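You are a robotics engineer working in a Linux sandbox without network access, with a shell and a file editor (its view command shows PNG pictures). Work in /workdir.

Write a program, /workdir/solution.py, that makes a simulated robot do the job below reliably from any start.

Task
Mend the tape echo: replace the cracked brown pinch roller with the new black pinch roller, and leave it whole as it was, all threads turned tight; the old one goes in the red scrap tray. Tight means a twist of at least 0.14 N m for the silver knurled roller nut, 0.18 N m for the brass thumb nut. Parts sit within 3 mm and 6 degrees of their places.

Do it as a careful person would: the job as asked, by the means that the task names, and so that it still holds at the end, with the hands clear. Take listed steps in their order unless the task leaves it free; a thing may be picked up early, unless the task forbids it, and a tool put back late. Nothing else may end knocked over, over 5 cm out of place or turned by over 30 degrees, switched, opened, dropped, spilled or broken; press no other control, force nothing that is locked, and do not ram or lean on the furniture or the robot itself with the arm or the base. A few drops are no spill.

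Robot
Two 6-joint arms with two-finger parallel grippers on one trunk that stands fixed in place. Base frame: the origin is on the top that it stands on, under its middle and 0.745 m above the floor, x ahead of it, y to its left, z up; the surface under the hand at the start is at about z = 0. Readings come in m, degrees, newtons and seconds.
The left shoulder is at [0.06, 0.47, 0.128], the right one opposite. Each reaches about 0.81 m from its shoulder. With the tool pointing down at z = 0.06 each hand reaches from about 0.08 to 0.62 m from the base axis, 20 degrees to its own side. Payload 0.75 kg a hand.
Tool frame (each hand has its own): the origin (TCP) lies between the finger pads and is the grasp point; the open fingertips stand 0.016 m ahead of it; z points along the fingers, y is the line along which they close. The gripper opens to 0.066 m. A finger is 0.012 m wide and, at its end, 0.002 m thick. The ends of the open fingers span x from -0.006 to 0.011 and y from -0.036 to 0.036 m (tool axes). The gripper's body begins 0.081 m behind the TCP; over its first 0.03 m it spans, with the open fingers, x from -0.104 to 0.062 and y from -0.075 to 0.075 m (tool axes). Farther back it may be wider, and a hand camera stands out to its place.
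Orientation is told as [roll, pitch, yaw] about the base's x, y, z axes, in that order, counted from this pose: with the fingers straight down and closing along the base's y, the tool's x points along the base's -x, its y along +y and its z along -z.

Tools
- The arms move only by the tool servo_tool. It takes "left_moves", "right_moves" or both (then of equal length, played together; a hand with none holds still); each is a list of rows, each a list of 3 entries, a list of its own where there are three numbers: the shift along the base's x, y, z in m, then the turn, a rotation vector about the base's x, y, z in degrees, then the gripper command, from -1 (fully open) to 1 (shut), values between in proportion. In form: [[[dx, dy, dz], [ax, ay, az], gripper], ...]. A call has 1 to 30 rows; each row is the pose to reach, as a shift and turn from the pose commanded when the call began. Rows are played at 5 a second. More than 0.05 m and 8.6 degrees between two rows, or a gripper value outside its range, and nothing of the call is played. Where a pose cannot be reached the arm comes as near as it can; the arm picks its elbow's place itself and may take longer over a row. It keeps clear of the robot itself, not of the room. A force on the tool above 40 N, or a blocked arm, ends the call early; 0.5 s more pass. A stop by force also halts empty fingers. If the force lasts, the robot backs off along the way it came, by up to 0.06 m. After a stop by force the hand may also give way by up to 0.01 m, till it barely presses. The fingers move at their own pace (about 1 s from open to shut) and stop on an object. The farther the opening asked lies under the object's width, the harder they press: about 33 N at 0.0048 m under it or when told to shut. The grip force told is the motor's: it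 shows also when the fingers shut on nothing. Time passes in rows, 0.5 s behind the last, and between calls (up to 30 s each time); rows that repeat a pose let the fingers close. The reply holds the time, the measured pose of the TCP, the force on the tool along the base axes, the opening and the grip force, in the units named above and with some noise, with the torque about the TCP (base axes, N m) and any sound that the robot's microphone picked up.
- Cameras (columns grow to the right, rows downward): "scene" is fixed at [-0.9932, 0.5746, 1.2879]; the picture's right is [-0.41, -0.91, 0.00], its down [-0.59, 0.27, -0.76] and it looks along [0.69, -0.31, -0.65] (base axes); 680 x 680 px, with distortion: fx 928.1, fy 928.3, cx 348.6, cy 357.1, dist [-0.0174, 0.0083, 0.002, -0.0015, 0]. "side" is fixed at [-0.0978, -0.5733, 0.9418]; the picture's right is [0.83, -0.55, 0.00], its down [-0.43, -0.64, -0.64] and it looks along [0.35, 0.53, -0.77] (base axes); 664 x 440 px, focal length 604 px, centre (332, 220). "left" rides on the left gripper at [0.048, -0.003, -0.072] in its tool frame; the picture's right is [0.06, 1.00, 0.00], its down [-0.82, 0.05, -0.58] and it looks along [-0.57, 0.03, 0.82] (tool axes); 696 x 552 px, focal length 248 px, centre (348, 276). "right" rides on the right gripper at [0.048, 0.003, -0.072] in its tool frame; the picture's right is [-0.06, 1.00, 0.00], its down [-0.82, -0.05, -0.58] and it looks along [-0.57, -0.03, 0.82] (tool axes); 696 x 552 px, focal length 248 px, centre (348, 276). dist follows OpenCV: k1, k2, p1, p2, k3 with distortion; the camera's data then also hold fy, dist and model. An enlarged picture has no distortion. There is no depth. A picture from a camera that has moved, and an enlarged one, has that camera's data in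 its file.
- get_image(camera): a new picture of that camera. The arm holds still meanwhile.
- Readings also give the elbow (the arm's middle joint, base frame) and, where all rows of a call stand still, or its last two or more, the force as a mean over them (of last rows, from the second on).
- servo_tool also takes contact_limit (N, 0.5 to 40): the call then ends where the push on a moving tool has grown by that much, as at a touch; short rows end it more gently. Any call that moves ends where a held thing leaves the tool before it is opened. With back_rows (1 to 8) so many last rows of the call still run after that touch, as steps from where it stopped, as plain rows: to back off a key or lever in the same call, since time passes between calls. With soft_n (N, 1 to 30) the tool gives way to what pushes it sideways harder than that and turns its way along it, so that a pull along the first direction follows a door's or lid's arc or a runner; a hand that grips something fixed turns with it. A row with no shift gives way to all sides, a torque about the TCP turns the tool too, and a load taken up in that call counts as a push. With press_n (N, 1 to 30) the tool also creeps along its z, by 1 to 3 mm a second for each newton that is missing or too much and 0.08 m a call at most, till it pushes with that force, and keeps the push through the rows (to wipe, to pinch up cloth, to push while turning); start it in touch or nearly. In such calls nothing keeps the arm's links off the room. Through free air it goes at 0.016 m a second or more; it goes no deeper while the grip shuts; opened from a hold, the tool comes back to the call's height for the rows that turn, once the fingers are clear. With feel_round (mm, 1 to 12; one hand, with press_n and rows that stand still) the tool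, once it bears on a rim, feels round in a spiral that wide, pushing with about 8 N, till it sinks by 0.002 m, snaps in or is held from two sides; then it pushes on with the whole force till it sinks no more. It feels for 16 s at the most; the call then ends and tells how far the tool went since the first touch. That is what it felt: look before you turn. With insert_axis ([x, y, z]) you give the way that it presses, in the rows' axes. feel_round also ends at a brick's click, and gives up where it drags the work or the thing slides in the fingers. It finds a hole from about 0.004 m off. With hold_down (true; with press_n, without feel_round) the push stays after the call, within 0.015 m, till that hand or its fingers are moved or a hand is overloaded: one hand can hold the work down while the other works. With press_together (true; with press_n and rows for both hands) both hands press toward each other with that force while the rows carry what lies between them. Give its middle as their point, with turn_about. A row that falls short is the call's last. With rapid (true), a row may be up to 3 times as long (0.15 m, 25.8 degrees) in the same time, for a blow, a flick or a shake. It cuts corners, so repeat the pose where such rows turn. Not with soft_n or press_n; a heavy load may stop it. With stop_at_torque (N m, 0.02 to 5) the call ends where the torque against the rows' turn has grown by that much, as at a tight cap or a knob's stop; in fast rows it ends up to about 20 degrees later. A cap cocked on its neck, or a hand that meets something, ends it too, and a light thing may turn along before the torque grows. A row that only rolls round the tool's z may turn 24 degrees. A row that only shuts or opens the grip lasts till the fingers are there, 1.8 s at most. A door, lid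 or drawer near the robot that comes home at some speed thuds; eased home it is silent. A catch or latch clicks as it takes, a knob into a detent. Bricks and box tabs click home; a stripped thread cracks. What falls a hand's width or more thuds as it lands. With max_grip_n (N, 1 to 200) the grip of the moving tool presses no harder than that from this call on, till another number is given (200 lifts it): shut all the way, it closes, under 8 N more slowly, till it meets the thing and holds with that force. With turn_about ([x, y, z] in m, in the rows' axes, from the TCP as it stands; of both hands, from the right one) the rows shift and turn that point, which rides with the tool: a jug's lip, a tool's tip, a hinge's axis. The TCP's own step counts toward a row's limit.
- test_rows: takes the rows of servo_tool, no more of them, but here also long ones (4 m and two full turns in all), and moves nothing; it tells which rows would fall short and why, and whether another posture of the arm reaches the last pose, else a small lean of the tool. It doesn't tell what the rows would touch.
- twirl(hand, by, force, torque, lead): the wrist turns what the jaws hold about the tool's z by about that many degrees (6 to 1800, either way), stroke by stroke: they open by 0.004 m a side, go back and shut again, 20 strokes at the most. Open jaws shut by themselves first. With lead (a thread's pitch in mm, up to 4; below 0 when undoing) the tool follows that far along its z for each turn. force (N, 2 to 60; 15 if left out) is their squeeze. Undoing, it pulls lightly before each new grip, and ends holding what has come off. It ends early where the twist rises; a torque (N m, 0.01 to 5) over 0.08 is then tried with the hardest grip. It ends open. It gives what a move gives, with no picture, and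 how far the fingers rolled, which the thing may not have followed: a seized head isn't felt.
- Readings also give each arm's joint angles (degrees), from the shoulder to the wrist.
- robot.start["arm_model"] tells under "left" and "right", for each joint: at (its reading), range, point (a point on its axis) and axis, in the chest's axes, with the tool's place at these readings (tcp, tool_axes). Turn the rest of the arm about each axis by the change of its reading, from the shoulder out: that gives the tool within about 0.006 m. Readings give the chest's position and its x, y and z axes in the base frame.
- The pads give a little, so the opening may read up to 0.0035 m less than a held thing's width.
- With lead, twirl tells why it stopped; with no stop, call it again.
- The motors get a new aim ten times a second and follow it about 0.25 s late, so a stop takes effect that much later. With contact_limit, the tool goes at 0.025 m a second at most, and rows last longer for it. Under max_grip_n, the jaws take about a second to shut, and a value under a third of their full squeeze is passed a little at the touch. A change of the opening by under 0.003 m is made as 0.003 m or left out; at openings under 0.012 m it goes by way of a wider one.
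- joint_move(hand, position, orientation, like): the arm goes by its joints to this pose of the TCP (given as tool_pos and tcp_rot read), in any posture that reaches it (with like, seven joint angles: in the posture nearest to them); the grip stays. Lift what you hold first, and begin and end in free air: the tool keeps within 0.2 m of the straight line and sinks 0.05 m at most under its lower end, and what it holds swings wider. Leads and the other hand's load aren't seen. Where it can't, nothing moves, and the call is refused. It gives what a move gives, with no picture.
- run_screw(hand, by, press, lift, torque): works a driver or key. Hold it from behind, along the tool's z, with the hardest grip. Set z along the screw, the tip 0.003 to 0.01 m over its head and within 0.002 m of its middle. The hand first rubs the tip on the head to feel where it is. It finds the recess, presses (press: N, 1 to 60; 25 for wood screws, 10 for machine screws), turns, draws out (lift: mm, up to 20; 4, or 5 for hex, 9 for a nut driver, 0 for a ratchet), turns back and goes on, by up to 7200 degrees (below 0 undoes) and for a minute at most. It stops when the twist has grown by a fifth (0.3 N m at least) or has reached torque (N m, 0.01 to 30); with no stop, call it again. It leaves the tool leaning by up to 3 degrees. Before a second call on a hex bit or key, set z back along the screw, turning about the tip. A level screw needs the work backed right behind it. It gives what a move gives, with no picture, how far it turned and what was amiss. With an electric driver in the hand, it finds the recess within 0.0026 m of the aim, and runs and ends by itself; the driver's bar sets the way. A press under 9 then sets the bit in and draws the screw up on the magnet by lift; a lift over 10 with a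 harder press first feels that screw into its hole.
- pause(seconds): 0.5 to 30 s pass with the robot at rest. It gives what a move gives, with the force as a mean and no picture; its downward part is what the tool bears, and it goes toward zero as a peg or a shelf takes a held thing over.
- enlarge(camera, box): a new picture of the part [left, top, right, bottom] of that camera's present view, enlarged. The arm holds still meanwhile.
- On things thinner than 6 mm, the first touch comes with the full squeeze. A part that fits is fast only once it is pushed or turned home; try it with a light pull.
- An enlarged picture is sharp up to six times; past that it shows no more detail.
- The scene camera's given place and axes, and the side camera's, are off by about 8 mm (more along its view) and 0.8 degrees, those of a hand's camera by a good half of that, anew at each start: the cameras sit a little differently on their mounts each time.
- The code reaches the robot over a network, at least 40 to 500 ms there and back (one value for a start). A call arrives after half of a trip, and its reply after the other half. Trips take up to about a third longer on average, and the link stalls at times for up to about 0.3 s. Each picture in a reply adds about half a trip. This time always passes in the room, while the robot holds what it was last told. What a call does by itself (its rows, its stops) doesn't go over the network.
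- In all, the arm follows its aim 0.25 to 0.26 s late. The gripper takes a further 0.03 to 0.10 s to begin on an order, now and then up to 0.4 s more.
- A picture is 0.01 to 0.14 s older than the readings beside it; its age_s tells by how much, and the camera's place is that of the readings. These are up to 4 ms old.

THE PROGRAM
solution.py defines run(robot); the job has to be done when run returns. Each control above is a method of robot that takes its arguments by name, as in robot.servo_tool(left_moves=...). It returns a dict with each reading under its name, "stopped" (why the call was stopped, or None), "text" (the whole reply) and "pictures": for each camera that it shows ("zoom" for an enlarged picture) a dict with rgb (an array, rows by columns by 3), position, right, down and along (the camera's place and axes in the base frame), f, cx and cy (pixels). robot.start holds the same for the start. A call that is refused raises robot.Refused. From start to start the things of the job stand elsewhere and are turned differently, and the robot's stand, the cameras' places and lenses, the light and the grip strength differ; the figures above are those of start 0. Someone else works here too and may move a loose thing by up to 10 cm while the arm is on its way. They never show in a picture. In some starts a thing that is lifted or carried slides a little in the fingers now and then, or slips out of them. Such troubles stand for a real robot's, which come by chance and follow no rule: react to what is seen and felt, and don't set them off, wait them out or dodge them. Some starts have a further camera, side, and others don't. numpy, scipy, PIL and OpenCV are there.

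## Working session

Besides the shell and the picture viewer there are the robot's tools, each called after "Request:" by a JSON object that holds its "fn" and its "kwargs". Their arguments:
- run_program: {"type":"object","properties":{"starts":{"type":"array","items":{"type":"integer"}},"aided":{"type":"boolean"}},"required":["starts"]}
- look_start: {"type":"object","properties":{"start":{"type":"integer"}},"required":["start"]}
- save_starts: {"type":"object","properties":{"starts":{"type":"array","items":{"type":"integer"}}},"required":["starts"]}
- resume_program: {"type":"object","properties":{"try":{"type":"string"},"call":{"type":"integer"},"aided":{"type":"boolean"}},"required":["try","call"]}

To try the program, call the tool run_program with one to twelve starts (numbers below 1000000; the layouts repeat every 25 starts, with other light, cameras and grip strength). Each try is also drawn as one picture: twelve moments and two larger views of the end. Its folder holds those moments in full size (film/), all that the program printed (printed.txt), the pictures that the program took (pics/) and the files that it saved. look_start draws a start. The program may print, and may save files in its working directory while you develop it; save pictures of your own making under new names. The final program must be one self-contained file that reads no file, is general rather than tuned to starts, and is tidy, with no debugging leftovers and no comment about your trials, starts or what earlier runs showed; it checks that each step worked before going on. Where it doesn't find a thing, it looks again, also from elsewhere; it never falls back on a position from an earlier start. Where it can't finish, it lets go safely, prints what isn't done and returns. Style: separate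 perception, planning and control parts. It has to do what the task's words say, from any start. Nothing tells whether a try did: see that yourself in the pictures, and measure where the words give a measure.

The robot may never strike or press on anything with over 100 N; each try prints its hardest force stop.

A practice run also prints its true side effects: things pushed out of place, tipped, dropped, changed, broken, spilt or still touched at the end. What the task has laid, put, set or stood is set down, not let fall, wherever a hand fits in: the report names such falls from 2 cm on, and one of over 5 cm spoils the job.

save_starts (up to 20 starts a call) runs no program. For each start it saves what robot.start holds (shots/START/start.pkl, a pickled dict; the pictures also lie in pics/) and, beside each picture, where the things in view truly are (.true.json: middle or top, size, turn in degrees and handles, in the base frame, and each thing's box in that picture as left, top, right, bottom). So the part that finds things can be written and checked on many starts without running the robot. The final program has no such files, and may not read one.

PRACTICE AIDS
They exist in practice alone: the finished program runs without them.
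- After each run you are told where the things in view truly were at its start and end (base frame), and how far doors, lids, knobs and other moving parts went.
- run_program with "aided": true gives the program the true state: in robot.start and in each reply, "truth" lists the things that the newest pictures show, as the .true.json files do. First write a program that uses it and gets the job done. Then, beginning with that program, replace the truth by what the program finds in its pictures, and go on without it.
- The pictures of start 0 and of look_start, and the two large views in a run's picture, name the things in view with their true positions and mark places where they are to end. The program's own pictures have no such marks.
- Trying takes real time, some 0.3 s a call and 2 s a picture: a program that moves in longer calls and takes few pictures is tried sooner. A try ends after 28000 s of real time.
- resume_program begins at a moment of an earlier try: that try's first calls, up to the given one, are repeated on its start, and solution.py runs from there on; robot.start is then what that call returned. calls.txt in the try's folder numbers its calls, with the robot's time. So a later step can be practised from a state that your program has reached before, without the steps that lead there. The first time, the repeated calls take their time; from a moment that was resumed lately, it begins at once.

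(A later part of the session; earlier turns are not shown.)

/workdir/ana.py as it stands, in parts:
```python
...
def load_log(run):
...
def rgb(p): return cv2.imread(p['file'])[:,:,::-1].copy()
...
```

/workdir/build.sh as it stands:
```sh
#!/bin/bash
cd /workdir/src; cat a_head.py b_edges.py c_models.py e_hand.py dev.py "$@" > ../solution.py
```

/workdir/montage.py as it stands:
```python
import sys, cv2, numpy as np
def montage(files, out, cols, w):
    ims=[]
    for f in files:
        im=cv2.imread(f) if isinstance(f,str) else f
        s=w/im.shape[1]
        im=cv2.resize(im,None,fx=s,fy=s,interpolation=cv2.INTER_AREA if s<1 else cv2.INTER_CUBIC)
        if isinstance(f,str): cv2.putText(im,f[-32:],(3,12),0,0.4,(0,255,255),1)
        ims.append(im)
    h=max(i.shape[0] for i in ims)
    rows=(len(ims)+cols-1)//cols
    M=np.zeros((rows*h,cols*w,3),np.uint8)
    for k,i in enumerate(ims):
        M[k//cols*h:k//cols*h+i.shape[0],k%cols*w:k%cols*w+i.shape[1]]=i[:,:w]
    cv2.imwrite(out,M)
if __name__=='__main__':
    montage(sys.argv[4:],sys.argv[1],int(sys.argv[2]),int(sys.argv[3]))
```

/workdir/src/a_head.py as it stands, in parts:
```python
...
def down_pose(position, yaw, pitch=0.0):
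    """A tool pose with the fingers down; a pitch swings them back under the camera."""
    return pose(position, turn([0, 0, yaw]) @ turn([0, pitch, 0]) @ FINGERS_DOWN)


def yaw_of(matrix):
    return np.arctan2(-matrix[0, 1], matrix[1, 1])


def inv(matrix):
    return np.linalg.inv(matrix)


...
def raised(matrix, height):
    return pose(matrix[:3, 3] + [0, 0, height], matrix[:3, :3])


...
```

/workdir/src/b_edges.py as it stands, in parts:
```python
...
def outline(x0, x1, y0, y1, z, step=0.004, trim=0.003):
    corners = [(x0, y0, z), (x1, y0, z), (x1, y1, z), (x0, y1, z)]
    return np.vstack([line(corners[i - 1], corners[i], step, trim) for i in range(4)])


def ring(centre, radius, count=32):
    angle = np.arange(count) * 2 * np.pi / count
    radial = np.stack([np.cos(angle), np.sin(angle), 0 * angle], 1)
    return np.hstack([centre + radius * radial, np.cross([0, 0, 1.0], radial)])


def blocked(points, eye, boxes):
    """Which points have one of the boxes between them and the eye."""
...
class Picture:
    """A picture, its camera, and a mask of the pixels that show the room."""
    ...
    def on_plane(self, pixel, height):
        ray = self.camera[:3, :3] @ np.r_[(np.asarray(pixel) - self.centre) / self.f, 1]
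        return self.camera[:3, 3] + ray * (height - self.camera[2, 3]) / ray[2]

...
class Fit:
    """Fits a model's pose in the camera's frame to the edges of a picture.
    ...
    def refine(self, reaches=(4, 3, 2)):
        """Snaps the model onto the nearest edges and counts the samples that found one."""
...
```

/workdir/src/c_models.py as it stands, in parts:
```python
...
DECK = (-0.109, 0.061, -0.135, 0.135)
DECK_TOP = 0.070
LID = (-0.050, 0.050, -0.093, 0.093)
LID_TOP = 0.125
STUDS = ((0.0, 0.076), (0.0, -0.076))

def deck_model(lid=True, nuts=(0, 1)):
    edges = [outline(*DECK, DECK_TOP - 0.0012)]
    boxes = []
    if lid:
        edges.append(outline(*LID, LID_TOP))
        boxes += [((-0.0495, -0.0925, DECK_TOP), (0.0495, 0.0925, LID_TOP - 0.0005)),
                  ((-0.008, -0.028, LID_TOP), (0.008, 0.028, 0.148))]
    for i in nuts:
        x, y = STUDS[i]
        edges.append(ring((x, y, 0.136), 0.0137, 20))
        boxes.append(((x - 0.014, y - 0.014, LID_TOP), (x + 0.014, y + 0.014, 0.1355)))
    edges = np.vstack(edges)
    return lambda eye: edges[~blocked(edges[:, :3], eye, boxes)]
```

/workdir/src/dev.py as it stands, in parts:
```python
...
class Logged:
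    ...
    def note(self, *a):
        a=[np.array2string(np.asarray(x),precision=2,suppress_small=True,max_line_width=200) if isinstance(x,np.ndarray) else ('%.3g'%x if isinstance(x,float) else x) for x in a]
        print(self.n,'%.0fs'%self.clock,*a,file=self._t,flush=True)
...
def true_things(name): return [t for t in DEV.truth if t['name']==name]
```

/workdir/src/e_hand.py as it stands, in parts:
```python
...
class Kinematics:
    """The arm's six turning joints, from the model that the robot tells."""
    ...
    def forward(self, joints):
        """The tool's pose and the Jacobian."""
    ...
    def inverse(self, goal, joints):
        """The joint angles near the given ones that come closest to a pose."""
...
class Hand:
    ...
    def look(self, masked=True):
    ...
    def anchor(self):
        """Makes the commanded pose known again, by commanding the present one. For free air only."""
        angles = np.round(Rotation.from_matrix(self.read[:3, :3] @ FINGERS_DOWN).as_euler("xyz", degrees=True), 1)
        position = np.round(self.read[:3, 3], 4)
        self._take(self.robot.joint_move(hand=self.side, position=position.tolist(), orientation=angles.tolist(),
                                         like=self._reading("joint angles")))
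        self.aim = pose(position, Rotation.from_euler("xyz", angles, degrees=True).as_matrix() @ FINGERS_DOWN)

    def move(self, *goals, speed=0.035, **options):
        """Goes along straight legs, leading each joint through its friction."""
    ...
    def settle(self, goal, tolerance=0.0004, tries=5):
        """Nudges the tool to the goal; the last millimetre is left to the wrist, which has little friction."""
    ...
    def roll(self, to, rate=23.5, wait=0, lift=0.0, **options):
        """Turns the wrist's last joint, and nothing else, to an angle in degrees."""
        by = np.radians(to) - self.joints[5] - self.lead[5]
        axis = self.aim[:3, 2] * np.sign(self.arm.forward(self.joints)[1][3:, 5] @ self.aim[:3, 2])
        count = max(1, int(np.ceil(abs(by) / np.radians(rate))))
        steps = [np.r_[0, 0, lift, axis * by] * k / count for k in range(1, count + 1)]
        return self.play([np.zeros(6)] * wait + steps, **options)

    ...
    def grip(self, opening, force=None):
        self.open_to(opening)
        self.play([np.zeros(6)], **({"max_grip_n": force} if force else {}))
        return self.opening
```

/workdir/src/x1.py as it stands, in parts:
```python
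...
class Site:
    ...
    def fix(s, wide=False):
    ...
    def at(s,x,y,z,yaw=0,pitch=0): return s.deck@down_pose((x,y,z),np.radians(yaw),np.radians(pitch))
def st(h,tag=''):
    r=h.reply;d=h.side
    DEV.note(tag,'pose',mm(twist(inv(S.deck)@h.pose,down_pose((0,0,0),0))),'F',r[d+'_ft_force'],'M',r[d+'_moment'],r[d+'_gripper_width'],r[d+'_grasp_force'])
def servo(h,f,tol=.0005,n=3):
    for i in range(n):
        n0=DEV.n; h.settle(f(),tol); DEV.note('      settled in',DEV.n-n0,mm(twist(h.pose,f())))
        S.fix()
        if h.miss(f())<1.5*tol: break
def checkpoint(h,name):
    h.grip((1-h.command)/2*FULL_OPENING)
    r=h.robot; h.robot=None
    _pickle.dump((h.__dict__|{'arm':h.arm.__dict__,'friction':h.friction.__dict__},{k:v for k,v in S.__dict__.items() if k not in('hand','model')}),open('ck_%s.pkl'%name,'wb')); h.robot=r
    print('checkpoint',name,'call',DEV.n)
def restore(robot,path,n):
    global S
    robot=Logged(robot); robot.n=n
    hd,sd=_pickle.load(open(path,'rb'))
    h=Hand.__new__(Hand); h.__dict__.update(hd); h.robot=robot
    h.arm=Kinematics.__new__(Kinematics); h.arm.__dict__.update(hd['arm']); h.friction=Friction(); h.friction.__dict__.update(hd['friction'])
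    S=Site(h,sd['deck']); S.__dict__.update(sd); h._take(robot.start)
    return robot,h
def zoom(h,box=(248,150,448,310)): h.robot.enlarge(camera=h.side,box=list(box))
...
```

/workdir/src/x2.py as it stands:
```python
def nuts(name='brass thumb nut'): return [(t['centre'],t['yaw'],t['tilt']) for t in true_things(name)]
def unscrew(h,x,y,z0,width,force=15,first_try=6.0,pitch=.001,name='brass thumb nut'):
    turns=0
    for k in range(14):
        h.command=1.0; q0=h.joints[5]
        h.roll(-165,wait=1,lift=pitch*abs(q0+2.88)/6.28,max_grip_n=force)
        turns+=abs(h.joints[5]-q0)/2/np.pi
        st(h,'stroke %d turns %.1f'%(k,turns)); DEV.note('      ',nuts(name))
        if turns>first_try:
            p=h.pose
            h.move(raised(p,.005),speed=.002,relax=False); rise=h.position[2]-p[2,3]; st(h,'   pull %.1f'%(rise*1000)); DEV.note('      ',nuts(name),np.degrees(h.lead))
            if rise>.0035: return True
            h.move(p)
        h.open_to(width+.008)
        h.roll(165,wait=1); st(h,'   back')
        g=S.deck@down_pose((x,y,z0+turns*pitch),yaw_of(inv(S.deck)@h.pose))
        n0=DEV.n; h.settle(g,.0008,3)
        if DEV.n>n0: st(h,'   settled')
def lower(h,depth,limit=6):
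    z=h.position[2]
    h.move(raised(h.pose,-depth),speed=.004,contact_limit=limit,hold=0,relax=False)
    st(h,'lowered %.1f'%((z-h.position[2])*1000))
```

```bash
cd /workdir; cut -c1-200 runs/008_start6/trace.txt | grep -v "^[0-9]* [0-9]*s     off" | head -120; ls runs/008_start6/pics | grep png | tr '\n' ' '
```

```text
3 4s mount [-5.45  3.45  2.25 -0.    0.08  0.16] 98 1
4 4s fix [-1.32  0.29 -2.6  -0.14  0.82 -2.55] 263 0.901 0.484
6 7s fix [ 0.11  1.12  0.63 -0.15 -0.23 -0.11] 171 0.834 0.367
8 10s fix [-1.78 -0.3   0.13 -0.26  0.49 -0.02] 166 0.943 0.259
11 13s fix [ 0.19  0.02  0.33 -0.17  0.11  0.03] 116 0.892 0.213
14 19s       settled in 3 [ 0.18  0.53 -1.23 -0.06 -0.06  0.5 ]
15 19s fix [ 0.13 -0.2   0.13  0.    0.11  0.04] 104 0.929 0.161
15 19s at nut pose [  0.53  76.65 141.41  -0.1   -0.21   0.49] F [1.2, 2.7, 1.7] M [-0.02, 0.01, 0.0] 0.0437 0.1
16 27s stroke 0 turns 0.6 pose [   0.64   76.56  142.57    0.48   -0.3  -145.84] F [0.8, 3.4, 0.3] M [-0.1, -0.16, -0.02] 0.0262 15.4
16 27s        [([0.197, -0.093, 0.131], 128.0, 0), ([0.257, -0.233, 0.131], -67.0, 0)]
17 31s    back pose [  -0.31   76.09  142.35    0.04   -0.36 -114.65] F [0.7, 1.5, -0.4] M [-0.02, -0.04, -0.02] 0.036 0.1
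18 36s stroke 1 turns 1.5 pose [   0.2    76.31  142.77    0.52   -0.42 -145.84] F [1.1, 3.9, 1.1] M [-0.09, -0.13, -0.03] 0.0262 15.6
18 36s        [([0.197, -0.093, 0.132], 95.0, 0), ([0.257, -0.233, 0.131], -67.0, 0)]
19 40s    back pose [  -0.09   76.11  142.56    0.2    -0.41 -114.55] F [0.8, 0.1, -0.3] M [0.08, 0.03, -0.03] 0.035 0.1
20 45s stroke 2 turns 2.4 pose [   0.39   76.77  143.27    0.61   -0.25 -146.14] F [1.0, 3.4, -0.9] M [-0.07, -0.17, 0.0] 0.0262 14.2
20 45s        [([0.197, -0.093, 0.133], 59.0, 0), ([0.257, -0.233, 0.131], -67.0, 0)]
21 49s    back pose [  -0.17   75.91  143.55   -0.02   -0.26 -114.86] F [-0.9, -3.9, -1.2] M [0.07, 0.04, -0.03] 0.035 0
22 53s stroke 3 turns 3.3 pose [  -0.49   75.94  144.36    0.22   -0.36 -146.05] F [-0.2, 0.4, -2.0] M [0.09, -0.14, 0.0] 0.0262 13.9
22 53s        [([0.197, -0.093, 0.134], 22.0, 0), ([0.257, -0.233, 0.131], -67.0, 0)]
23 57s    back pose [  -0.43   75.8   144.55   -0.02   -0.26 -114.76] F [-0.3, -1.3, 0.0] M [0.1, -0.05, -0.01] 0.035 0.1
24 62s stroke 4 turns 4.2 pose [  -0.69   76.02  145.35    0.16   -0.65 -145.94] F [-0.3, -1.9, -6.7] M [0.11, -0.14, -0.03] 0.0262 14.9
24 62s        [([0.197, -0.093, 0.135], -14.0, 0), ([0.257, -0.233, 0.131], -67.0, 0)]
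25 66s    back pose [  -0.53   76.38  145.45    0.04   -0.36 -114.66] F [-0.4, 1.6, 0.1] M [0.03, 0.01, -0.04] 0.035 0
26 71s stroke 5 turns 5.2 pose [  -0.84   75.64  145.95    0.13   -0.52 -145.95] F [-1.0, -1.7, 0.1] M [0.09, -0.11, -0.05] 0.0262 13.9
26 71s        [([0.197, -0.093, 0.136], -50.0, 0), ([0.257, -0.233, 0.131], -67.0, 0)]
27 72s    pull 0.2 pose [  -0.93   75.68  146.14    0.     -0.57 -145.65] F [1.4, 5.6, -13.1] M [0.24, -0.1, 0.01] 0.0262 15
27 72s        [([0.197, -0.093, 0.136], -50.0, 0), ([0.257, -0.233, 0.131], -67.0, 0)] [ 0.   -2.3  -0.89 -0.09  0.93  0.29]
29 78s    back pose [  -1.03   75.18  146.06    0.06   -0.62 -114.86] F [1.3, 3.1, 0.9] M [-0.03, 0.0, 0.04] 0.035 0.1
30 80s    settled pose [  -0.11   75.33  148.2     0.75   -0.63 -114.95] F [0.2, -0.2, -1.5] M [0.11, -0.02, -0.03] 0.035 0.1
31 84s stroke 6 turns 6.1 pose [  -1.09   75.85  149.19    0.78   -0.36 -145.65] F [-0.8, -3.8, 1.3] M [0.2, -0.01, -0.03] 0.0262 14.1
31 84s        [([0.197, -0.093, 0.136], -86.0, 0), ([0.257, -0.233, 0.131], -67.0, 0)]
32 86s    pull 2.7 pose [  -1.76   75.57  151.88    0.43   -0.59 -145.55] F [0.2, 1.6, -15.3] M [0.16, -0.01, 0.02] 0.0262 13.9
32 86s        [([0.197, -0.093, 0.136], -86.0, 0), ([0.256, -0.233, 0.131], -67.0, 0)] [-0.04 -2.37 -0.89 -0.03  0.57 -0.02]
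34 92s    back pose [  -1.38   75.42  151.72    0.96   -0.52 -114.45] F [0.7, 1.6, 0.6] M [-0.09, 0.02, 0.01] 0.035 0.1
36 95s    settled pose [   0.36   76.41  149.99    0.59    0.08 -114.26] F [0.0, 0.3, -0.1] M [-0.04, 0.01, 0.0] 0.035 0.1
37 99s stroke 7 turns 7.0 pose [   0.04   76.43  150.69    0.48    0.25 -146.06] F [0.0, 1.0, 0.2] M [0.04, -0.01, -0.02] 0.0262 16.4
37 99s        [([0.197, -0.093, 0.137], -119.0, 0), ([0.256, -0.233, 0.131], -67.0, 0)]
38 101s    pull 6.7 pose [  -0.19   76.16  157.41    0.74    0.31 -145.96] F [1.1, 2.5, -2.9] M [0.1, -0.1, 0.02] 0.0262 16.2
38 101s        [([0.197, -0.093, 0.144], -119.0, 0), ([0.256, -0.233, 0.131], -67.0, 0)] [-0.05 -1.99 -0.84  0.05  0.46  0.05]
41 103s [([0.196, -0.095, 0.163], -119.0, 0), ([0.256, -0.233, 0.131], -67.0, 0)]
44 108s fix [-0.56  0.43 -0.46  0.11 -0.5  -0.02] 116 0.959 0.33
45 108s [([0.198, -0.093, 0.171], 26.0, 1), ([0.256, -0.233, 0.131], -67.0, 0)]
49 118s    <servo_tool> STOP stopped in row 7 (right hand): the force on the tool changed by as much as was asked; the commanded pose now lies on the row's line, as far along as the tool got stopped i
49 118s lowered 15.8 pose [  38.49 -276.75   19.7    -0.05   -0.08  -22.69] F [1.5, -0.1, 0.7] M [0.04, -0.25, 0.0] 0.0262 16.2
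49 118s [([0.365, -0.401, 0.006], 4.0, 0), ([0.256, -0.233, 0.131], -67.0, 0)]
53 120s [([0.364, -0.401, 0.006], 4.0, 0), ([0.256, -0.233, 0.131], -67.0, 0)]
56 126s fix [ 2.17 -1.48  0.7   0.83 -0.    0.09] 137 0.938 0.286
59 129s fix [ 0.37 -0.1   0.64  0.15  0.4  -0.04] 109 0.901 0.244
60 132s       settled in 1 [-0.08  0.01 -0.82 -0.11  0.24  0.03]
61 132s fix [-0.1   0.12  0.25  0.04 -0.05 -0.05] 105 0.929 0.151
61 132s at nut pose [  0.39 -76.37 141.86   0.04   0.28   0.  ] F [-1.4, -1.0, -2.6] M [0.11, -0.06, -0.04] 0.0441 0
62 136s stroke 0 turns 0.5 pose [  -0.26  -75.75  142.32   -0.59    0.36 -167.13] F [1.0, 3.4, -0.3] M [-0.11, -0.08, 0.01] 0.0262 12.9
62 136s        [([0.364, -0.401, 0.006], 4.0, 0), ([0.256, -0.233, 0.131], 106.0, 0)]
63 140s    back pose [   0.41  -76.47  142.73   -0.26    0.21 -135.72] F [2.3, 1.8, -0.8] M [-0.08, 0.03, 0.0] 0.0353 0
64 145s stroke 1 turns 1.4 pose [  -0.08  -75.82  142.93   -0.3     0.38 -167.22] F [1.7, 3.0, 1.9] M [-0.19, 0.14, -0.03] 0.0262 15.8
64 145s        [([0.364, -0.401, 0.006], 4.0, 0), ([0.256, -0.233, 0.132], 73.0, 0)]
65 149s    back pose [  -0.05  -76.27  143.43   -0.22    0.09 -135.52] F [0.9, 1.3, -0.1] M [-0.11, 0.03, 0.02] 0.035 0
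66 153s stroke 2 turns 2.4 pose [  -0.04  -75.73  144.04   -0.14    0.25 -167.32] F [-0.7, 0.9, -2.7] M [-0.06, -0.13, -0.03] 0.0262 14.4
66 153s        [([0.364, -0.401, 0.006], 4.0, 0), ([0.256, -0.233, 0.133], 37.0, 0)]
67 157s    back pose [  -0.1   -76.91  144.23   -0.26    0.21 -135.62] F [-1.3, 0.3, -1.1] M [-0.09, -0.03, -0.01] 0.035 0
68 159s    settled pose [   0.57  -76.33  144.53    0.07    0.46 -135.92] F [0.7, 2.5, 0.8] M [-0.12, 0.05, 0.01] 0.035 0.1
69 164s stroke 3 turns 3.3 pose [   0.32  -75.9   144.93   -0.17    0.83 -167.53] F [-1.2, 1.5, -0.2] M [-0.14, -0.12, -0.04] 0.0262 14.3
69 164s        [([0.364, -0.401, 0.006], 4.0, 0), ([0.256, -0.233, 0.134], 1.0, 0)]
70 168s    back pose [   0.61  -76.24  145.33    0.03    0.58 -136.02] F [1.9, 1.6, 1.0] M [-0.11, 0.1, 0.04] 0.035 0
71 172s stroke 4 turns 4.2 pose [   0.34  -75.59  145.72   -0.19    0.97 -167.23] F [-0.7, 3.1, -0.1] M [-0.13, -0.15, 0.0] 0.0262 15.3
71 172s        [([0.364, -0.401, 0.006], 4.0, 0), ([0.256, -0.233, 0.135], -35.0, 0)]
72 176s    back pose [   0.5   -76.75  145.92    0.04    0.59 -136.32] F [0.6, 0.4, -0.5] M [0.02, 0.02, 0.02] 0.035 0.1
73 178s    settled pose [   0.09  -75.93  146.11   -0.01    1.11 -136.52] F [-0.8, -0.7, -1.3] M [0.1, -0.08, 0.0] 0.035 0.1
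74 183s stroke 5 turns 5.1 pose [   0.34  -75.6   146.52   -0.05    1.27 -167.53] F [-1.8, 1.6, -0.1] M [-0.17, -0.09, -0.01] 0.0262 14.7
74 183s        [([0.364, -0.401, 0.006], 4.0, 0), ([0.256, -0.233, 0.135], -71.0, 0)]
75 187s    back pose [   0.7   -76.52  146.92    0.15    1.03 -136.22] F [1.4, 0.3, -0.1] M [-0.13, 0.07, -0.02] 0.035 0.1
78 191s    settled pose [  -0.11  -76.63  147.39   -0.1     1.75 -136.42] F [-0.1, -0.5, -1.1] M [0.09, -0.05, 0.03] 0.035 0.1
79 196s stroke 6 turns 6.0 pose [   0.11  -75.86  147.9    -0.37    2.   -168.14] F [0.8, 2.1, 0.4] M [-0.21, 0.07, -0.04] 0.0262 15.5
79 196s        [([0.364, -0.401, 0.006], 4.0, 0), ([0.256, -0.233, 0.136], -108.0, 0)]
80 198s    pull 1.7 pose [  -0.6   -75.99  149.58   -0.81    1.81 -167.75] F [1.0, 3.8, -16.7] M [0.0, -0.09, 0.03] 0.0262 15.2
80 198s        [([0.364, -0.401, 0.006], 4.0, 0), ([0.256, -0.233, 0.136], -108.0, 0)] [-0.23 -2.13 -0.33  0.09 -0.35  0.2 ]
82 203s    back pose [   1.15  -75.44  149.6     0.52    1.96 -136.8 ] F [1.0, 1.2, -0.1] M [-0.09, 0.01, -0.01] 0.035 0.1
84 207s    settled pose [   0.61  -76.25  149.32   -0.34    0.2  -137.03] F [0.5, 0.7, 0.1] M [-0.1, 0.12, -0.01] 0.035 0.1
85 211s stroke 7 turns 6.9 pose [   0.44  -75.86  150.02   -0.47    0.48 -166.54] F [0.5, 0.3, -0.4] M [0.04, -0.03, 0.02] 0.0262 15.6
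85 211s        [([0.364, -0.401, 0.006], 4.0, 0), ([0.256, -0.233, 0.137], -140.0, 2)]
86 213s    pull 8.4 pose [  -0.36  -76.2   158.41    0.24    0.82 -166.55] F [0.4, 0.3, -3.7] M [0.13, -0.06, 0.02] 0.0262 15.3
86 213s        [([0.364, -0.401, 0.006], 4.0, 0), ([0.256, -0.233, 0.146], -140.0, 1)] [-0.1  -1.44  0.02  0.06 -0.75 -0.06]
89 215s [([0.364, -0.401, 0.006], 4.0, 0), ([0.257, -0.232, 0.168], -140.0, 1)]
92 220s fix [-0.61 -0.18 -0.84 -0.15 -0.6   0.05] 103 0.88 0.345
93 220s [([0.364, -0.401, 0.006], 4.0, 0), ([0.257, -0.233, 0.171], 26.0, 1)]
97 229s    <servo_tool> STOP stopped in row 6 (right hand): the force on the tool changed by as much as was asked; the commanded pose now lies on the row's line, as far along as the tool got stopped i
97 229s lowered 17.4 pose [  11.14 -327.66   19.05    0.26    0.3   -22.75] F [-2.9, 0.2, -1.4] M [0.02, -0.17, -0.04] 0.0262 15.6
97 229s [([0.364, -0.401, 0.006], 4.0, 0), ([0.365, -0.46, 0.006], 3.0, 1)]
101 232s [([0.364, -0.401, 0.006], 4.0, 0), ([0.364, -0.46, 0.006], 3.0, 0)]
105 240s fix [-0.14  2.95 -0.39 -1.11 -0.02 -0.02] 157 0.897 0.341
108 242s fix [ 0.48 -0.97  1.03 -0.03  0.34  0.03] 126 0.887 0.237
111 248s       settled in 3 [ 0.07  0.31  1.71  0.21 -0.19  0.13]
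112 248s fix [ 0.19 -1.8   0.21  0.67  0.25 -0.06] 96 0.897 0.33
114 251s lid gripped pose [  2.19   1.75 145.97  -0.55  -0.41   0.19] F [-0.6, 0.3, 0.0] M [-0.02, -0.1, -0.03] 0.0556 32.1
116 254s  pose [  2.53  -0.77 160.42  -0.14   0.07  -0.14] F [1.3, 0.5, -2.3] M [-0.09, 0.06, 0.01] 0.0556 32.7
117 254s [{'name': 'green deck lid', 'centre': [0.227, -0.163, 0.123], 'size': [0.186, 0.1, 0.077], 'yaw': -67.0, 'tilt': 1, 'foot_top_z': [0.084, 0.163]}]
118 256s  pose [  3.04   0.76 190.39  -0.14   0.26  -0.09] F [0.5, 1.2, -1.8] M [-0.05, 0.06, 0.0] 0.0556 32.6
119 256s [{'name': 'green deck lid', 'centre': [0.227, -0.162, 0.153], 'size': [0.186, 0.1, 0.077], 'yaw': -67.0, 'tilt': 1, 'foot_top_z': [0.114, 0.193]}]
120 258s  pose [  2.31  -0.1  220.17  -0.15   0.06  -0.13] F [0.1, 0.1, -2.9] M [-0.14, 0.05, 0.01] 0.0556 32.9
121 258s [{'name': 'green deck lid', 'centre': [0.227, -0.163, 0.183], 'size': [0.186, 0.1, 0.077], 'yaw': -67.0, 'tilt': 1, 'foot_top_z': [0.143, 0.223]}]
122 261s  pose [  3.33   0.37 248.28  -0.14   0.16  -0.18] F [0.5, 0.6, -2.9] M [-0.02, 0.02, 0.01] 0.0556 33
123 261s [{'name': 'green deck lid', 'centre': [0.228, -0.162, 0.211], 'size': [0.186, 0.1, 0.077], 'yaw': -67.0, 'tilt': 1, 'foot_top_z': [0.171, 0.251]}]
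126 269s    <servo_tool> STOP stopped in row 7 (right hand): the force on the tool changed by as much as was asked; the commanded pose now lies on the row's line, as far along as the tool got stopped 
126 269s lowered 16.8 pose [-138.13 -436.29   75.4    -0.44   -0.42  -22.9 ] F [1.1, 0.3, 2.5] M [-0.62, -0.13, -0.05] 0.0556 32.4
126 269s [{'name': 'green deck lid', 'centre': [0.268, -0.619, 0.039], 'size': [0.186, 0.1, 0.077], 'yaw': -90.0, 'tilt': 0, 'foot_top_z': [0.0, 0.077]}]
133 279s fix [-0.49  0.09 -1.68  0.09 -0.28  0.02] 117 0.983 1.33
135 281s fix [-0.32 -0.02  0.28 -0.01 -0.11 -0.02] 99 0.99 1.1
137 284s fix [ 0.9  -0.32 -0.97 -0.    0.15  0.04] 101 0.737 0.836
139 290s fix [ 0.81  0.61  0.15  0.05 -0.23  0.03] 124 0.984 1.07
139 290s [{'name': 'tape echo deck', 'centre': [0.205, -0.172, 0.069], 'size': [0.27, 0.17, 0.137], 'yaw': -67.0, 'tilt': 0, 'foot_top_z': [0.0, 0.137]}, {'name': 'new black pinch roller', 'centre': [
000_left.png 000_right.png 000_scene.png 000_side.png 003_right.png 004_right.png 007_right.png 009_right.png 013_right.png 018_right.png 053_right.png 054_zoom.png 058_right.png 059_zoom.png 063_right.png 067_right.png 068_zoom.png 072_right.png 076_right.png 078_right.png 113_right.png 114_zoom.png 118_right.png 119_zoom.png 122_right.png 127_right.png 128_zoom.png 132_right.png 133_zoom.png 135_right.png 140_right.png 143_right.png 145_right.png 148_right.png 150_right.png 152_right.png 154_right.png 159_right.png 161_right.png 163_right.png 165_right.png 168_right.png 170_right.png 
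```

```bash
cd /workdir
grep "^139" runs/008_start6/trace.txt | tail -1 | tr '{' '\n' | grep cover; cd runs/008_start6/pics; python3 /workdir/montage.py /workdir/m.png 2 696 163_right.png 165_right.png 168_right.png 170_right.png
```

```text
'name': 'black head cover', 'centre': [0.227, -0.163, 0.093], 'size': [0.1, 0.048, 0.046], 'yaw': -67.0, 'tilt': 0, 'foot_top_z': [0.07, 0.116]}, 
```

View /workdir/m.png

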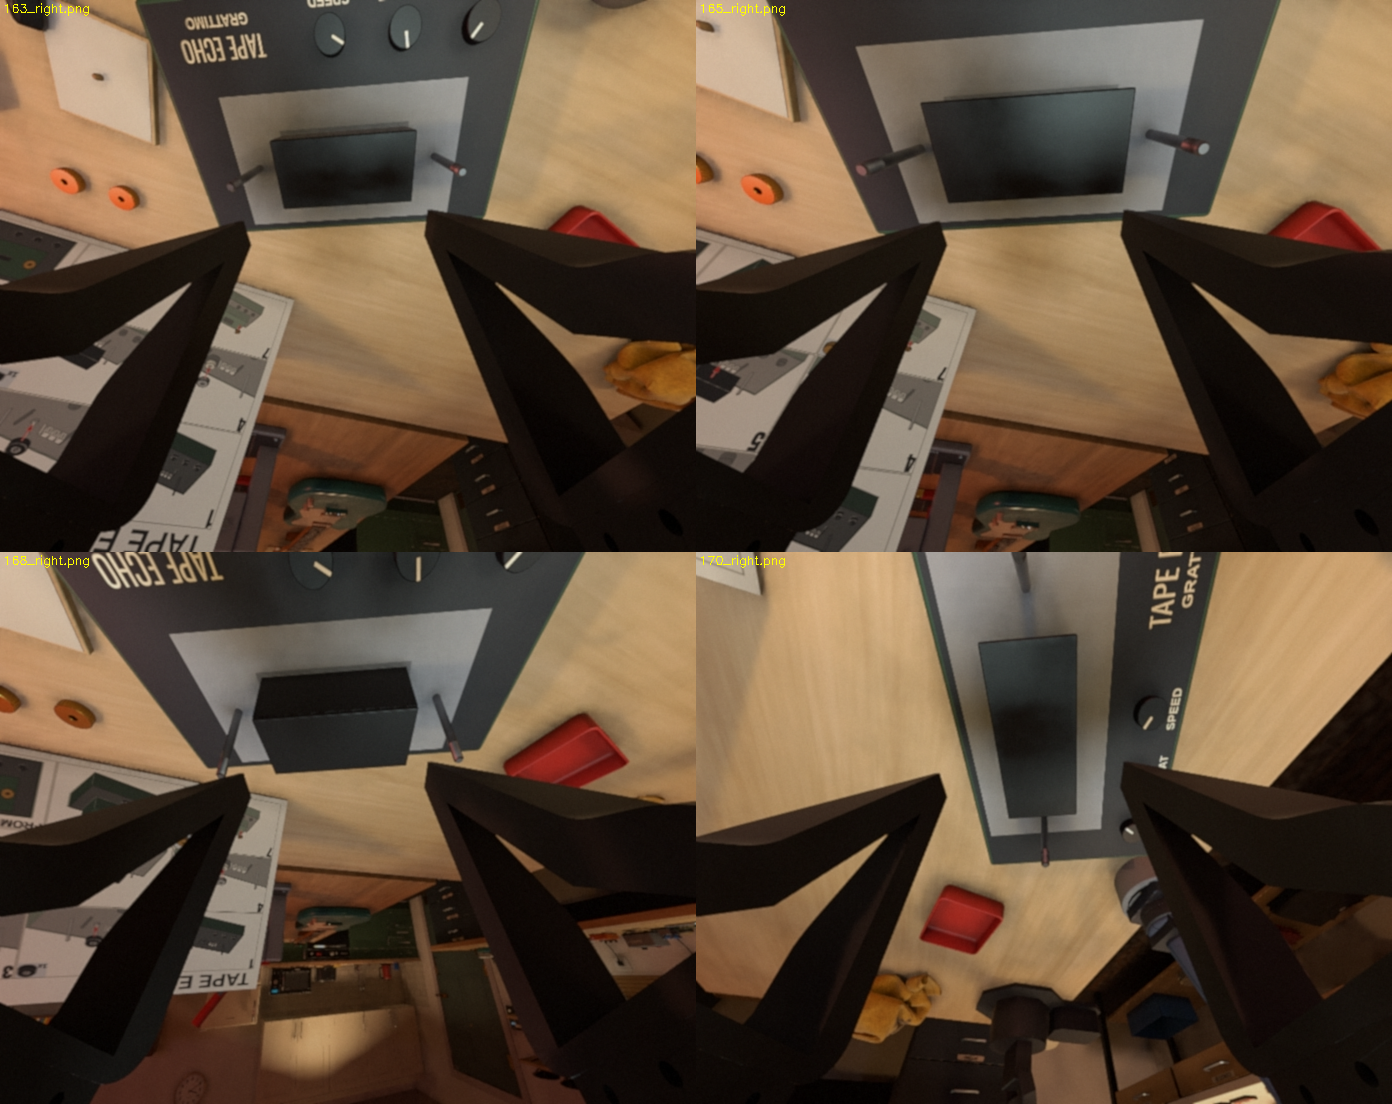

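```bash
cd /workdir && cat > meas.py <<'E'
from ana import *
import sys
exec(''.join(open('src/'+f).read() for f in ['a_head.py','b_edges.py','c_models.py','e_hand.py']))
def pics(run):
    out={}
    for n,name,kw,r in load_log(run):
        for c,p in r['pictures'].items():
            if p.get('file'): out[os.path.basename(p['file'])[:-4]]=(n,p)
    return out
def pic(p):
    d=dict(p); d['rgb']=rgb(p); return Picture(d)
E
cat > t21.py <<'E'
from meas import *
P=pics('runs/008_start6'); hd,sd=pickle.load(open('runs/008_start6/ck_open.pkl','rb'))
K=Kinematics.__new__(Kinematics); K.__dict__.update(hd['arm'])
for name,pts in (('163_right',[(219,97),(468,77),(456,218),(254,225)]),('165_right',[(856-696,46),(1203-696,19),(1179-696,214),(919-696,226)]),('168_right',[(169,634-552),(492,608-552),(450,752-552)])):
    p=pic(P[name][1]); q=K.inverse(p.told@inv(hd['told_mount']),hd['joints']*[1,1,1,1,1,0]+[0,0,0,0,0,.3]); cam=inv(sd['deck'])@K.forward(q+hd['offsets'])[0]@hd['mount']
    f=Fit(p,deck_model(False,()),inv(cam),[.002]*3+[.01]*3).refine(); p.camera=inv(f.pose)
    print([p.on_plane(x,.07).round(4) for x in pts])
E
python3 t21.py
```

```text
[array([-0.0523, -0.0957,  0.07  ]), array([-0.052 ,  0.0959,  0.07  ]), array([0.0593, 0.1067, 0.07  ]), array([ 0.0543, -0.0977,  0.07  ])]
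[array([-0.0523, -0.0958,  0.07  ]), array([-0.0522,  0.0959,  0.07  ]), array([0.0579, 0.1108, 0.07  ]), array([ 0.0561, -0.0976,  0.07  ])]
[array([-0.0518, -0.0961,  0.07  ]), array([-0.0517,  0.0963,  0.07  ]), array([0.0605, 0.1064, 0.07  ])]
```

```bash
cd /workdir && python3 - <<'E'
s=open('src/c_models.py').read()
a=s.index('def deck_model')
s=s[:a]+'''PLATE = (-0.052, 0.052, -0.096, 0.096)
COVER = (-0.024, 0.024, -0.050, 0.050)
COVER_TOP = 0.116


def deck_model(lid=True, nuts=(0, 1), cover=True):
    edges = [outline(*DECK, DECK_TOP - 0.0012)]
    boxes = []
    if lid:
        edges.append(outline(*LID, LID_TOP))
        boxes += [((-0.0495, -0.0925, DECK_TOP), (0.0495, 0.0925, LID_TOP - 0.0005)),
                  ((-0.008, -0.028, LID_TOP), (0.008, 0.028, 0.148))]
    else:
        edges.append(outline(*PLATE, DECK_TOP))
        if cover:
            edges.append(outline(*COVER, COVER_TOP))
            boxes.append(((-0.0235, -0.0495, DECK_TOP), (0.0235, 0.0495, COVER_TOP - 0.0005)))
    for i in nuts:
        x, y = STUDS[i]
        edges.append(ring((x, y, 0.136), 0.0137, 20))
        boxes.append(((x - 0.014, y - 0.014, LID_TOP), (x + 0.014, y + 0.014, 0.1355)))
    edges = np.vstack(edges)
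    return lambda eye: edges[~blocked(edges[:, :3], eye, boxes)]
'''
open('src/c_models.py','w').write(s)
E
cat > src/x3.py <<'E'
def run(robot):
    robot,h=restore(robot,'/workdir/runs/008_start6/ck_open.pkl',140)
    S.model=deck_model(lid=False,nuts=[])
    S.fix(); h.move(S.at(0,0,.16,90)); S.fix(); zoom(h)
    servo(h,lambda:S.at(0,0,.145,90),.0007,1)
    h.move(S.at(0,0,.112,90),speed=.008); h.look()
    h.grip(0,15); st(h,'cover gripped'); h.look()
    for z in (.12,.14,.17,.21):
        h.move(S.at(0,0,z,90),speed=.008); st(h); h.look(); DEV.note(true_things('black head cover'))
    y=np.radians(113)
    h.move(down_pose((.06,-.24,.21),y),down_pose((.06,-.24,.06),y)); h.look()
    lower(h,.03); DEV.note(true_things('black head cover'))
    h.grip(.066); h.move(raised(h.pose,.06)); h.look(); h.move(down_pose((.06,-.24,.2),y)); h.look()
    S.model=deck_model(lid=False,nuts=[],cover=False)
    for a in ((0,0,.2,90),(0,0,.2,0),(0.02,-.02,.16,0),(-.03,-.02,.17,0,-25),(0,-.02,.16,-90),(0,-.02,.16,180-15)):
        h.move(S.at(*a)); S.fix(); zoom(h,(228,60,468,280))
    h.move(S.at(0,0,.18,90)); S.fix()
    for t in DEV.truth: DEV.note(t)
    checkpoint(h,'inside')
E
./build.sh x1.py x2.py x3.py
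```

```text
(no output)
```

Request:
{"fn": "resume_program", "kwargs": {"try": "008_start6", "call": 140, "aided": true}}

```text
start 6: the program ran to its end; ended at 360 s after 48 calls; force stops 0; side effects: none; picture: runs/009_start6/film.png
truly, at the start (base frame, m): tape echo deck middle [0.205, -0.172, 0.069], turned -67.0 degrees; new black pinch roller middle [0.21, -0.451, 0.015], turned 107.0 degrees; green deck lid middle [0.227, -0.163, 0.109], turned -67.0 degrees; brass thumb nut middle [0.197, -0.093, 0.13], turned -67.0 degrees; brass thumb nut middle [0.257, -0.233, 0.131], turned -67.0 degrees; echo scrap top [0.245, 0.169, 0.004], turned -101.0 degrees; yellow tour t-shirt middle [0.356, 0.486, 0.031], its own corners (two of the hem, then the upper outer ends) [[0.368, 0.454, 0.009], [0.375, 0.48, 0.001], [0.443, 0.544, 0.001], [0.257, 0.459, 0.002]], the middle of its top edge [0.34, 0.53, 0.002], 21% lying open; tape echo leaflet middle [0.539, -0.385, 0.133], turned -93.0 degrees; spare part board middle [0.244, -0.403, 0.009], turned -92.0 degrees; red scrap tray middle [0.245, 0.169, 0.015], turned -101.0 degrees
truly, at the end (base frame, m): tape echo deck middle [0.205, -0.172, 0.069], turned -67.0 degrees; new black pinch roller middle [0.21, -0.451, 0.015], turned 107.0 degrees; white spacer collar middle [0.236, -0.185, 0.093], turned -67.0 degrees; green deck lid middle [0.268, -0.619, 0.039], turned -90.0 degrees; silver knurled roller nut middle [0.236, -0.185, 0.104], turned -67.0 degrees; black head cover middle [0.06, -0.243, 0.023], turned -66.0 degrees; brass thumb nut middle [0.364, -0.401, 0.006], turned 4.0 degrees; brass thumb nut middle [0.364, -0.46, 0.006], turned 3.0 degrees; cracked brown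 pinch roller middle [0.236, -0.185, 0.081], turned -67.0 degrees; echo scrap top [0.245, 0.169, 0.004], turned -101.0 degrees; spare part board middle [0.244, -0.403, 0.009], turned -92.0 degrees; yellow tour t-shirt middle [0.356, 0.486, 0.031], its own corners (two of the hem, then the upper outer ends) [[0.368, 0.454, 0.009], [0.375, 0.48, 0.001], [0.443, 0.544, 0.001], [0.257, 0.459, 0.002]], the middle of its top edge [0.34, 0.53, 0.002], 21% lying open; red scrap tray middle [0.245, 0.169, 0.015], turned -101.0 degrees; tape echo leaflet middle [0.539, -0.385, 0.133], turned -93.0 degrees
checkpoint inside call 188
```

```bash
cd /workdir && grep -v "  off" runs/009_start6/trace.txt | cut -c1-230; cd runs/009_start6/pics; ls *.png | tr '\n' ' '; python3 /workdir/montage.py /workdir/m.png 3 520 $(ls *zoom.png | tail -6)
```

```text
141 292s fix [-0.31 -0.35  0.9  -0.06 -0.16  0.34] 247 0.777 0.258
143 294s fix [ 0.08 -0.02  0.37  0.01 -0.06  0.01] 224 0.749 0.171
146 298s       settled in 2 [-0.08  0.12 -0.79  0.24 -0.05  0.11]
147 298s fix [ 0.29 -0.17  0.13  0.02  0.03 -0.01] 208 0.73 0.134
150 304s cover gripped pose [ -0.64   1.28 112.1    0.04  -0.12  90.06] F [2.2, 3.7, 2.6] M [-0.31, 0.11, 0.04] 0.0473 12.2
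152 306s    <servo_tool>  heard: pop
152 306s  pose [ -2.07   0.97 118.57   0.37   0.33  90.05] F [1.1, 3.5, 0.2] M [-0.14, 0.09, -0.02] 0.0473 12.9
153 306s [{'name': 'black head cover', 'centre': [0.225, -0.164, 0.099], 'size': [0.1, 0.048, 0.046], 'yaw': -67.0, 'tilt': 0, 'foot_top_z': [0.076, 0.123]}]
154 308s  pose [  0.72  -1.1  139.78   0.02  -0.12  90.12] F [2.2, 4.1, 0.7] M [-0.12, 0.07, 0.0] 0.0473 12.2
155 308s [{'name': 'black head cover', 'centre': [0.229, -0.164, 0.121], 'size': [0.1, 0.048, 0.046], 'yaw': -67.0, 'tilt': 0, 'foot_top_z': [0.097, 0.144]}]
156 311s  pose [ -0.83   0.19 169.17   0.09  -0.04  90.08] F [0.2, 0.8, -0.4] M [-0.07, -0.02, -0.04] 0.0473 12.9
157 311s [{'name': 'black head cover', 'centre': [0.227, -0.164, 0.15], 'size': [0.1, 0.048, 0.046], 'yaw': -67.0, 'tilt': 0, 'foot_top_z': [0.127, 0.173]}]
158 314s  pose [  0.54   0.5  210.27  -0.    -0.12  90.01] F [-1.0, -2.7, -1.6] M [0.11, -0.01, -0.02] 0.0473 12.6
159 314s [{'name': 'black head cover', 'centre': [0.229, -0.163, 0.191], 'size': [0.1, 0.048, 0.046], 'yaw': -67.0, 'tilt': 0, 'foot_top_z': [0.168, 0.214]}]
162 321s    <servo_tool> STOP stopped in row 8 (right hand): the force on the tool changed by as much as was asked; the commanded pose now lies on the row's line, as far along as the tool got stopped in row 8 (right hand): the for
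162 321s lowered 22.2 pose [-185.2    -6.64   40.35    0.11   -0.26   90.39] F [0.4, -2.0, -0.3] M [0.24, -0.02, 0.0] 0.0473 13.2
162 321s [{'name': 'black head cover', 'centre': [0.06, -0.243, 0.023], 'size': [0.1, 0.048, 0.046], 'yaw': -66.0, 'tilt': 0, 'foot_top_z': [0.0, 0.046]}]
169 329s fix [-3.65  0.62 -0.46  0.05 -0.97 -0.35] 184 0.754 0.695
172 335s fix [ 1.68 -0.66 -0.51 -0.06  1.07 -0.04] 191 0.823 0.582
175 338s fix [ 0.1   1.02  0.43 -0.28  0.05  0.05] 142 0.717 0.4
178 341s fix [ 1.1  -1.21 -1.    0.27  0.17 -0.14] 187 0.739 0.457
181 347s fix [-0.62 -0.94  1.45  0.91  0.25 -0.31] 140 0.7 0.598
183 351s    <servo_tool>  right hand out of reach, approached as far as the arm can: row 12 (row 12: joint 6 at its end (1 is at the shoulder); short by 0.003 m and 2.0 degrees)
184 351s fix [-0.3   2.48 -0.15 -0.8  -0.89  0.85] 154 0.611 0.359
187 358s fix [-0.65 -0.7   0.12  0.06 -0.17 -0.13] 195 0.72 0.532
187 358s {'name': 'tape echo deck', 'centre': [0.205, -0.172, 0.069], 'size': [0.27, 0.17, 0.137], 'yaw': -67.0, 'tilt': 0, 'foot_top_z': [0.0, 0.137]}
187 358s {'name': 'new black pinch roller', 'centre': [0.21, -0.451, 0.015], 'size': [0.032, 0.03, 0.014], 'yaw': 107.0, 'tilt': 36, 'foot_top_z': [-0.002, 0.032]}
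187 358s {'name': 'white spacer collar', 'centre': [0.236, -0.185, 0.093], 'size': [0.022, 0.021, 0.01], 'yaw': -67.0, 'tilt': 0, 'foot_top_z': [0.088, 0.098]}
187 358s {'name': 'green deck lid', 'centre': [0.268, -0.619, 0.039], 'size': [0.186, 0.1, 0.077], 'yaw': -90.0, 'tilt': 0, 'foot_top_z': [0.0, 0.077]}
187 358s {'name': 'silver knurled roller nut', 'centre': [0.236, -0.185, 0.104], 'size': [0.025, 0.024, 0.011], 'yaw': -67.0, 'tilt': 0, 'foot_top_z': [0.098, 0.109]}
187 358s {'name': 'black head cover', 'centre': [0.06, -0.243, 0.023], 'size': [0.1, 0.048, 0.046], 'yaw': -66.0, 'tilt': 0, 'foot_top_z': [0.0, 0.046]}
187 358s {'name': 'brass thumb nut', 'centre': [0.364, -0.401, 0.006], 'size': [0.028, 0.027, 0.011], 'yaw': 4.0, 'tilt': 0, 'foot_top_z': [0.0, 0.011]}
187 358s {'name': 'brass thumb nut', 'centre': [0.364, -0.46, 0.006], 'size': [0.028, 0.027, 0.011], 'yaw': 3.0, 'tilt': 0, 'foot_top_z': [0.0, 0.011]}
187 358s {'name': 'cracked brown pinch roller', 'centre': [0.236, -0.185, 0.081], 'size': [0.032, 0.03, 0.014], 'yaw': -67.0, 'tilt': 0, 'foot_top_z': [0.074, 0.088]}
187 358s {'name': 'echo scrap', 'top': [0.245, 0.169, 0.004], 'size': [0.114, 0.094], 'yaw': -101.0}
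187 358s {'name': 'spare part board', 'centre': [0.244, -0.403, 0.009], 'size': [0.09, 0.09, 0.018], 'yaw': -92.0, 'tilt': 0, 'foot_top_z': [0.0, 0.018]}
187 358s {'name': 'yellow tour t-shirt', 'centre': [0.356, 0.486, 0.031], 'corners': [[0.378, 0.397, 0.074], [0.461, 0.557, 0.002], [0.307, 0.579, 0.001], [0.28, 0.388, 0.019]], 'top_z': 0.1, 'own_corners': [[0.368, 0.454, 0.009],
187 358s {'name': 'red scrap tray', 'centre': [0.245, 0.169, 0.015], 'size': [0.12, 0.1, 0.03], 'yaw': -101.0, 'tilt': 0, 'foot_top_z': [0.0, 0.03]}
187 358s {'name': 'tape echo leaflet', 'centre': [0.539, -0.385, 0.133], 'size': [0.42, 0.193, 0.265], 'yaw': -93.0, 'tilt': 0, 'foot_top_z': [0.0, 0.265]}
173_right.png 175_right.png 176_zoom.png 179_right.png 182_right.png 184_right.png 186_right.png 188_right.png 190_right.png 192_right.png 195_right.png 199_right.png 201_right.png 203_right.png 204_zoom.png 207_right.png 208_zoom.png 210_right.png 211_zoom.png 213_right.png 214_zoom.png 216_right.png 217_zoom.png 219_right.png 220_zoom.png 223_right.png 
```

View /workdir/m.png

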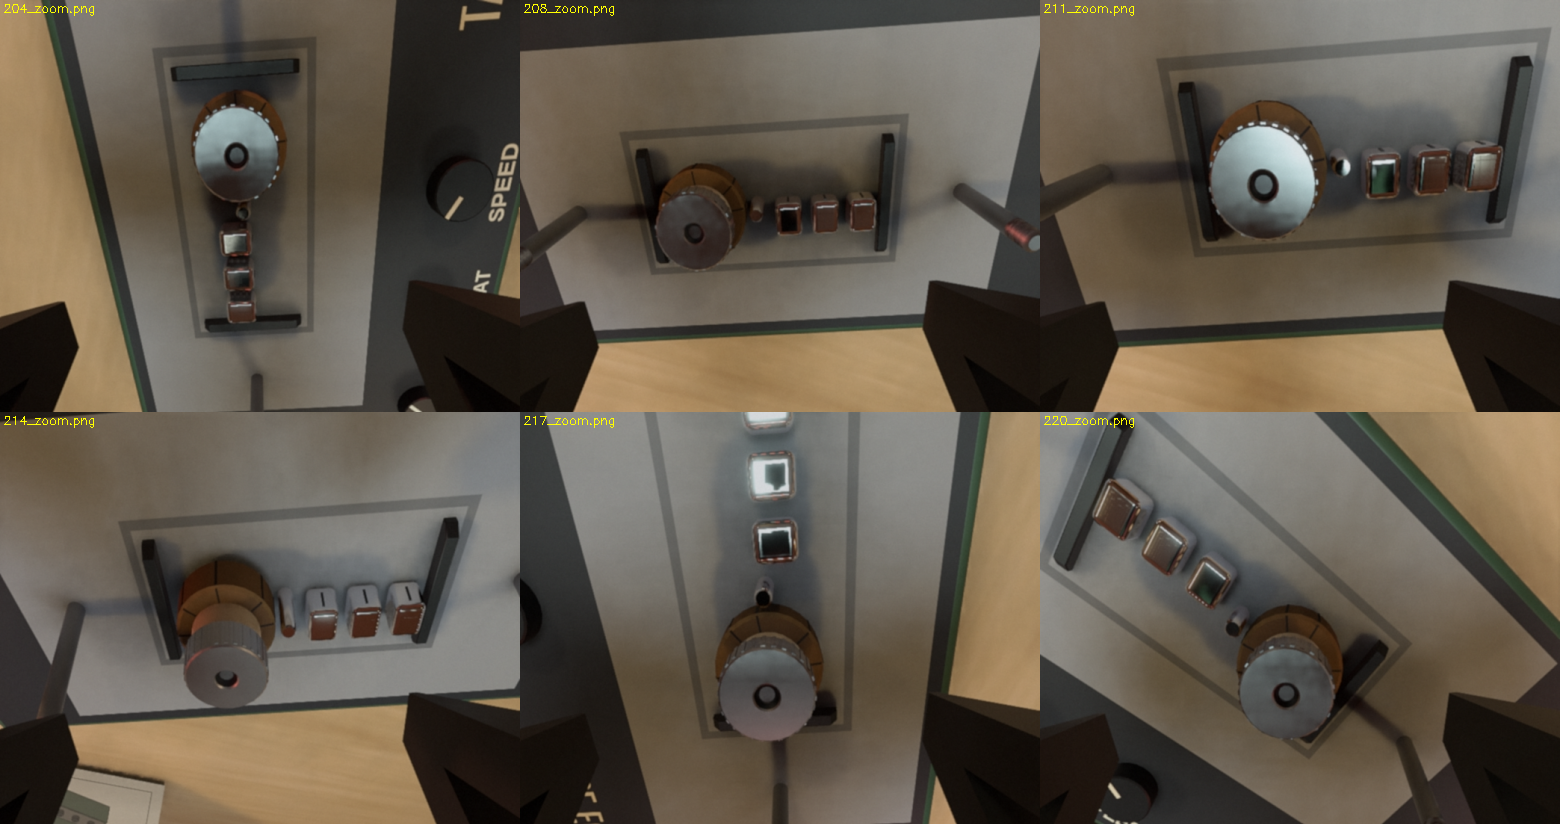

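```bash
cd /workdir
cat > src/x3.py <<'E'
SP=(0,-.024)
def park(h,name,x,y,z,yaw,width):
    h.move(S.at(*SP,.165,90),speed=.008); S.fix(); zoom(h,(268,150,428,310)); DEV.note(nuts(name))
    h.move(S.at(x,y,.165,yaw)); S.fix(); h.move(S.at(x,y,z+.008,yaw),speed=.015)
    lower(h,.02); DEV.note(nuts(name))
    h.grip(width+.014); h.move(raised(h.pose,.03),speed=.015); S.fix(); zoom(h,(268,120,428,280)); DEV.note(nuts(name))
    h.move(S.at(x,y,.165,yaw)); h.move(S.at(*SP,.15,90)); S.fix(); zoom(h,(268,120,428,280))
def run(robot):
    robot,h=restore(robot,'/workdir/runs/009_start6/ck_inside.pkl',188)
    S.model=deck_model(lid=False,nuts=[],cover=False)
    h.anchor()
    h.grip(.040); h.move(S.at(*SP,.14,90)); S.fix()
    servo(h,lambda:S.at(*SP,.1135,90),.0007,1); st(h,'at nut')
    name='silver knurled roller nut'
    if not unscrew(h,*SP,.1135,.0245,first_try=3.0,name=name): return
    h.move(raised(h.pose,.02),speed=.008)
    h.roll(np.degrees(h.joints[0]-yaw_of(S.deck))-90)
    park(h,name,.037,.033,.086,0,.0245)
    for name,z,w,slot in (('white spacer collar',.106,.0215,(-.034,.033,.088,0)),('cracked brown pinch roller',.0915,.031,(-.082,-.09,.088,0))):
        h.grip(w+.014)
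        servo(h,lambda:S.at(SP[0],SP[1]+.002,z+.02,90),.0007,1)
        h.move(S.at(SP[0],SP[1]+.002,z,90),speed=.008); h.settle(S.at(SP[0],SP[1]+.002,z,90),.0007); S.fix()
        h.grip(0,15); st(h,'gripped')
        for k in range(1,5):
            h.move(S.at(SP[0],SP[1]+.002,z+.008*k,90),speed=.004); st(h); h.look(); DEV.note(nuts(name))
        park(h,name,*slot,w)
    for a in ((0,-.024,.13,90),(-.03,-.024,.15,0,-25),(0,-.024,.15,0)):
        h.move(S.at(*a)); S.fix(); zoom(h,(268,120,428,280))
    h.move(S.at(0,0,.18,90)); S.fix()
    for t in DEV.truth: DEV.note(t)
    checkpoint(h,'bare')
E
./build.sh x1.py x2.py x3.py
```

```text
(no output)
```

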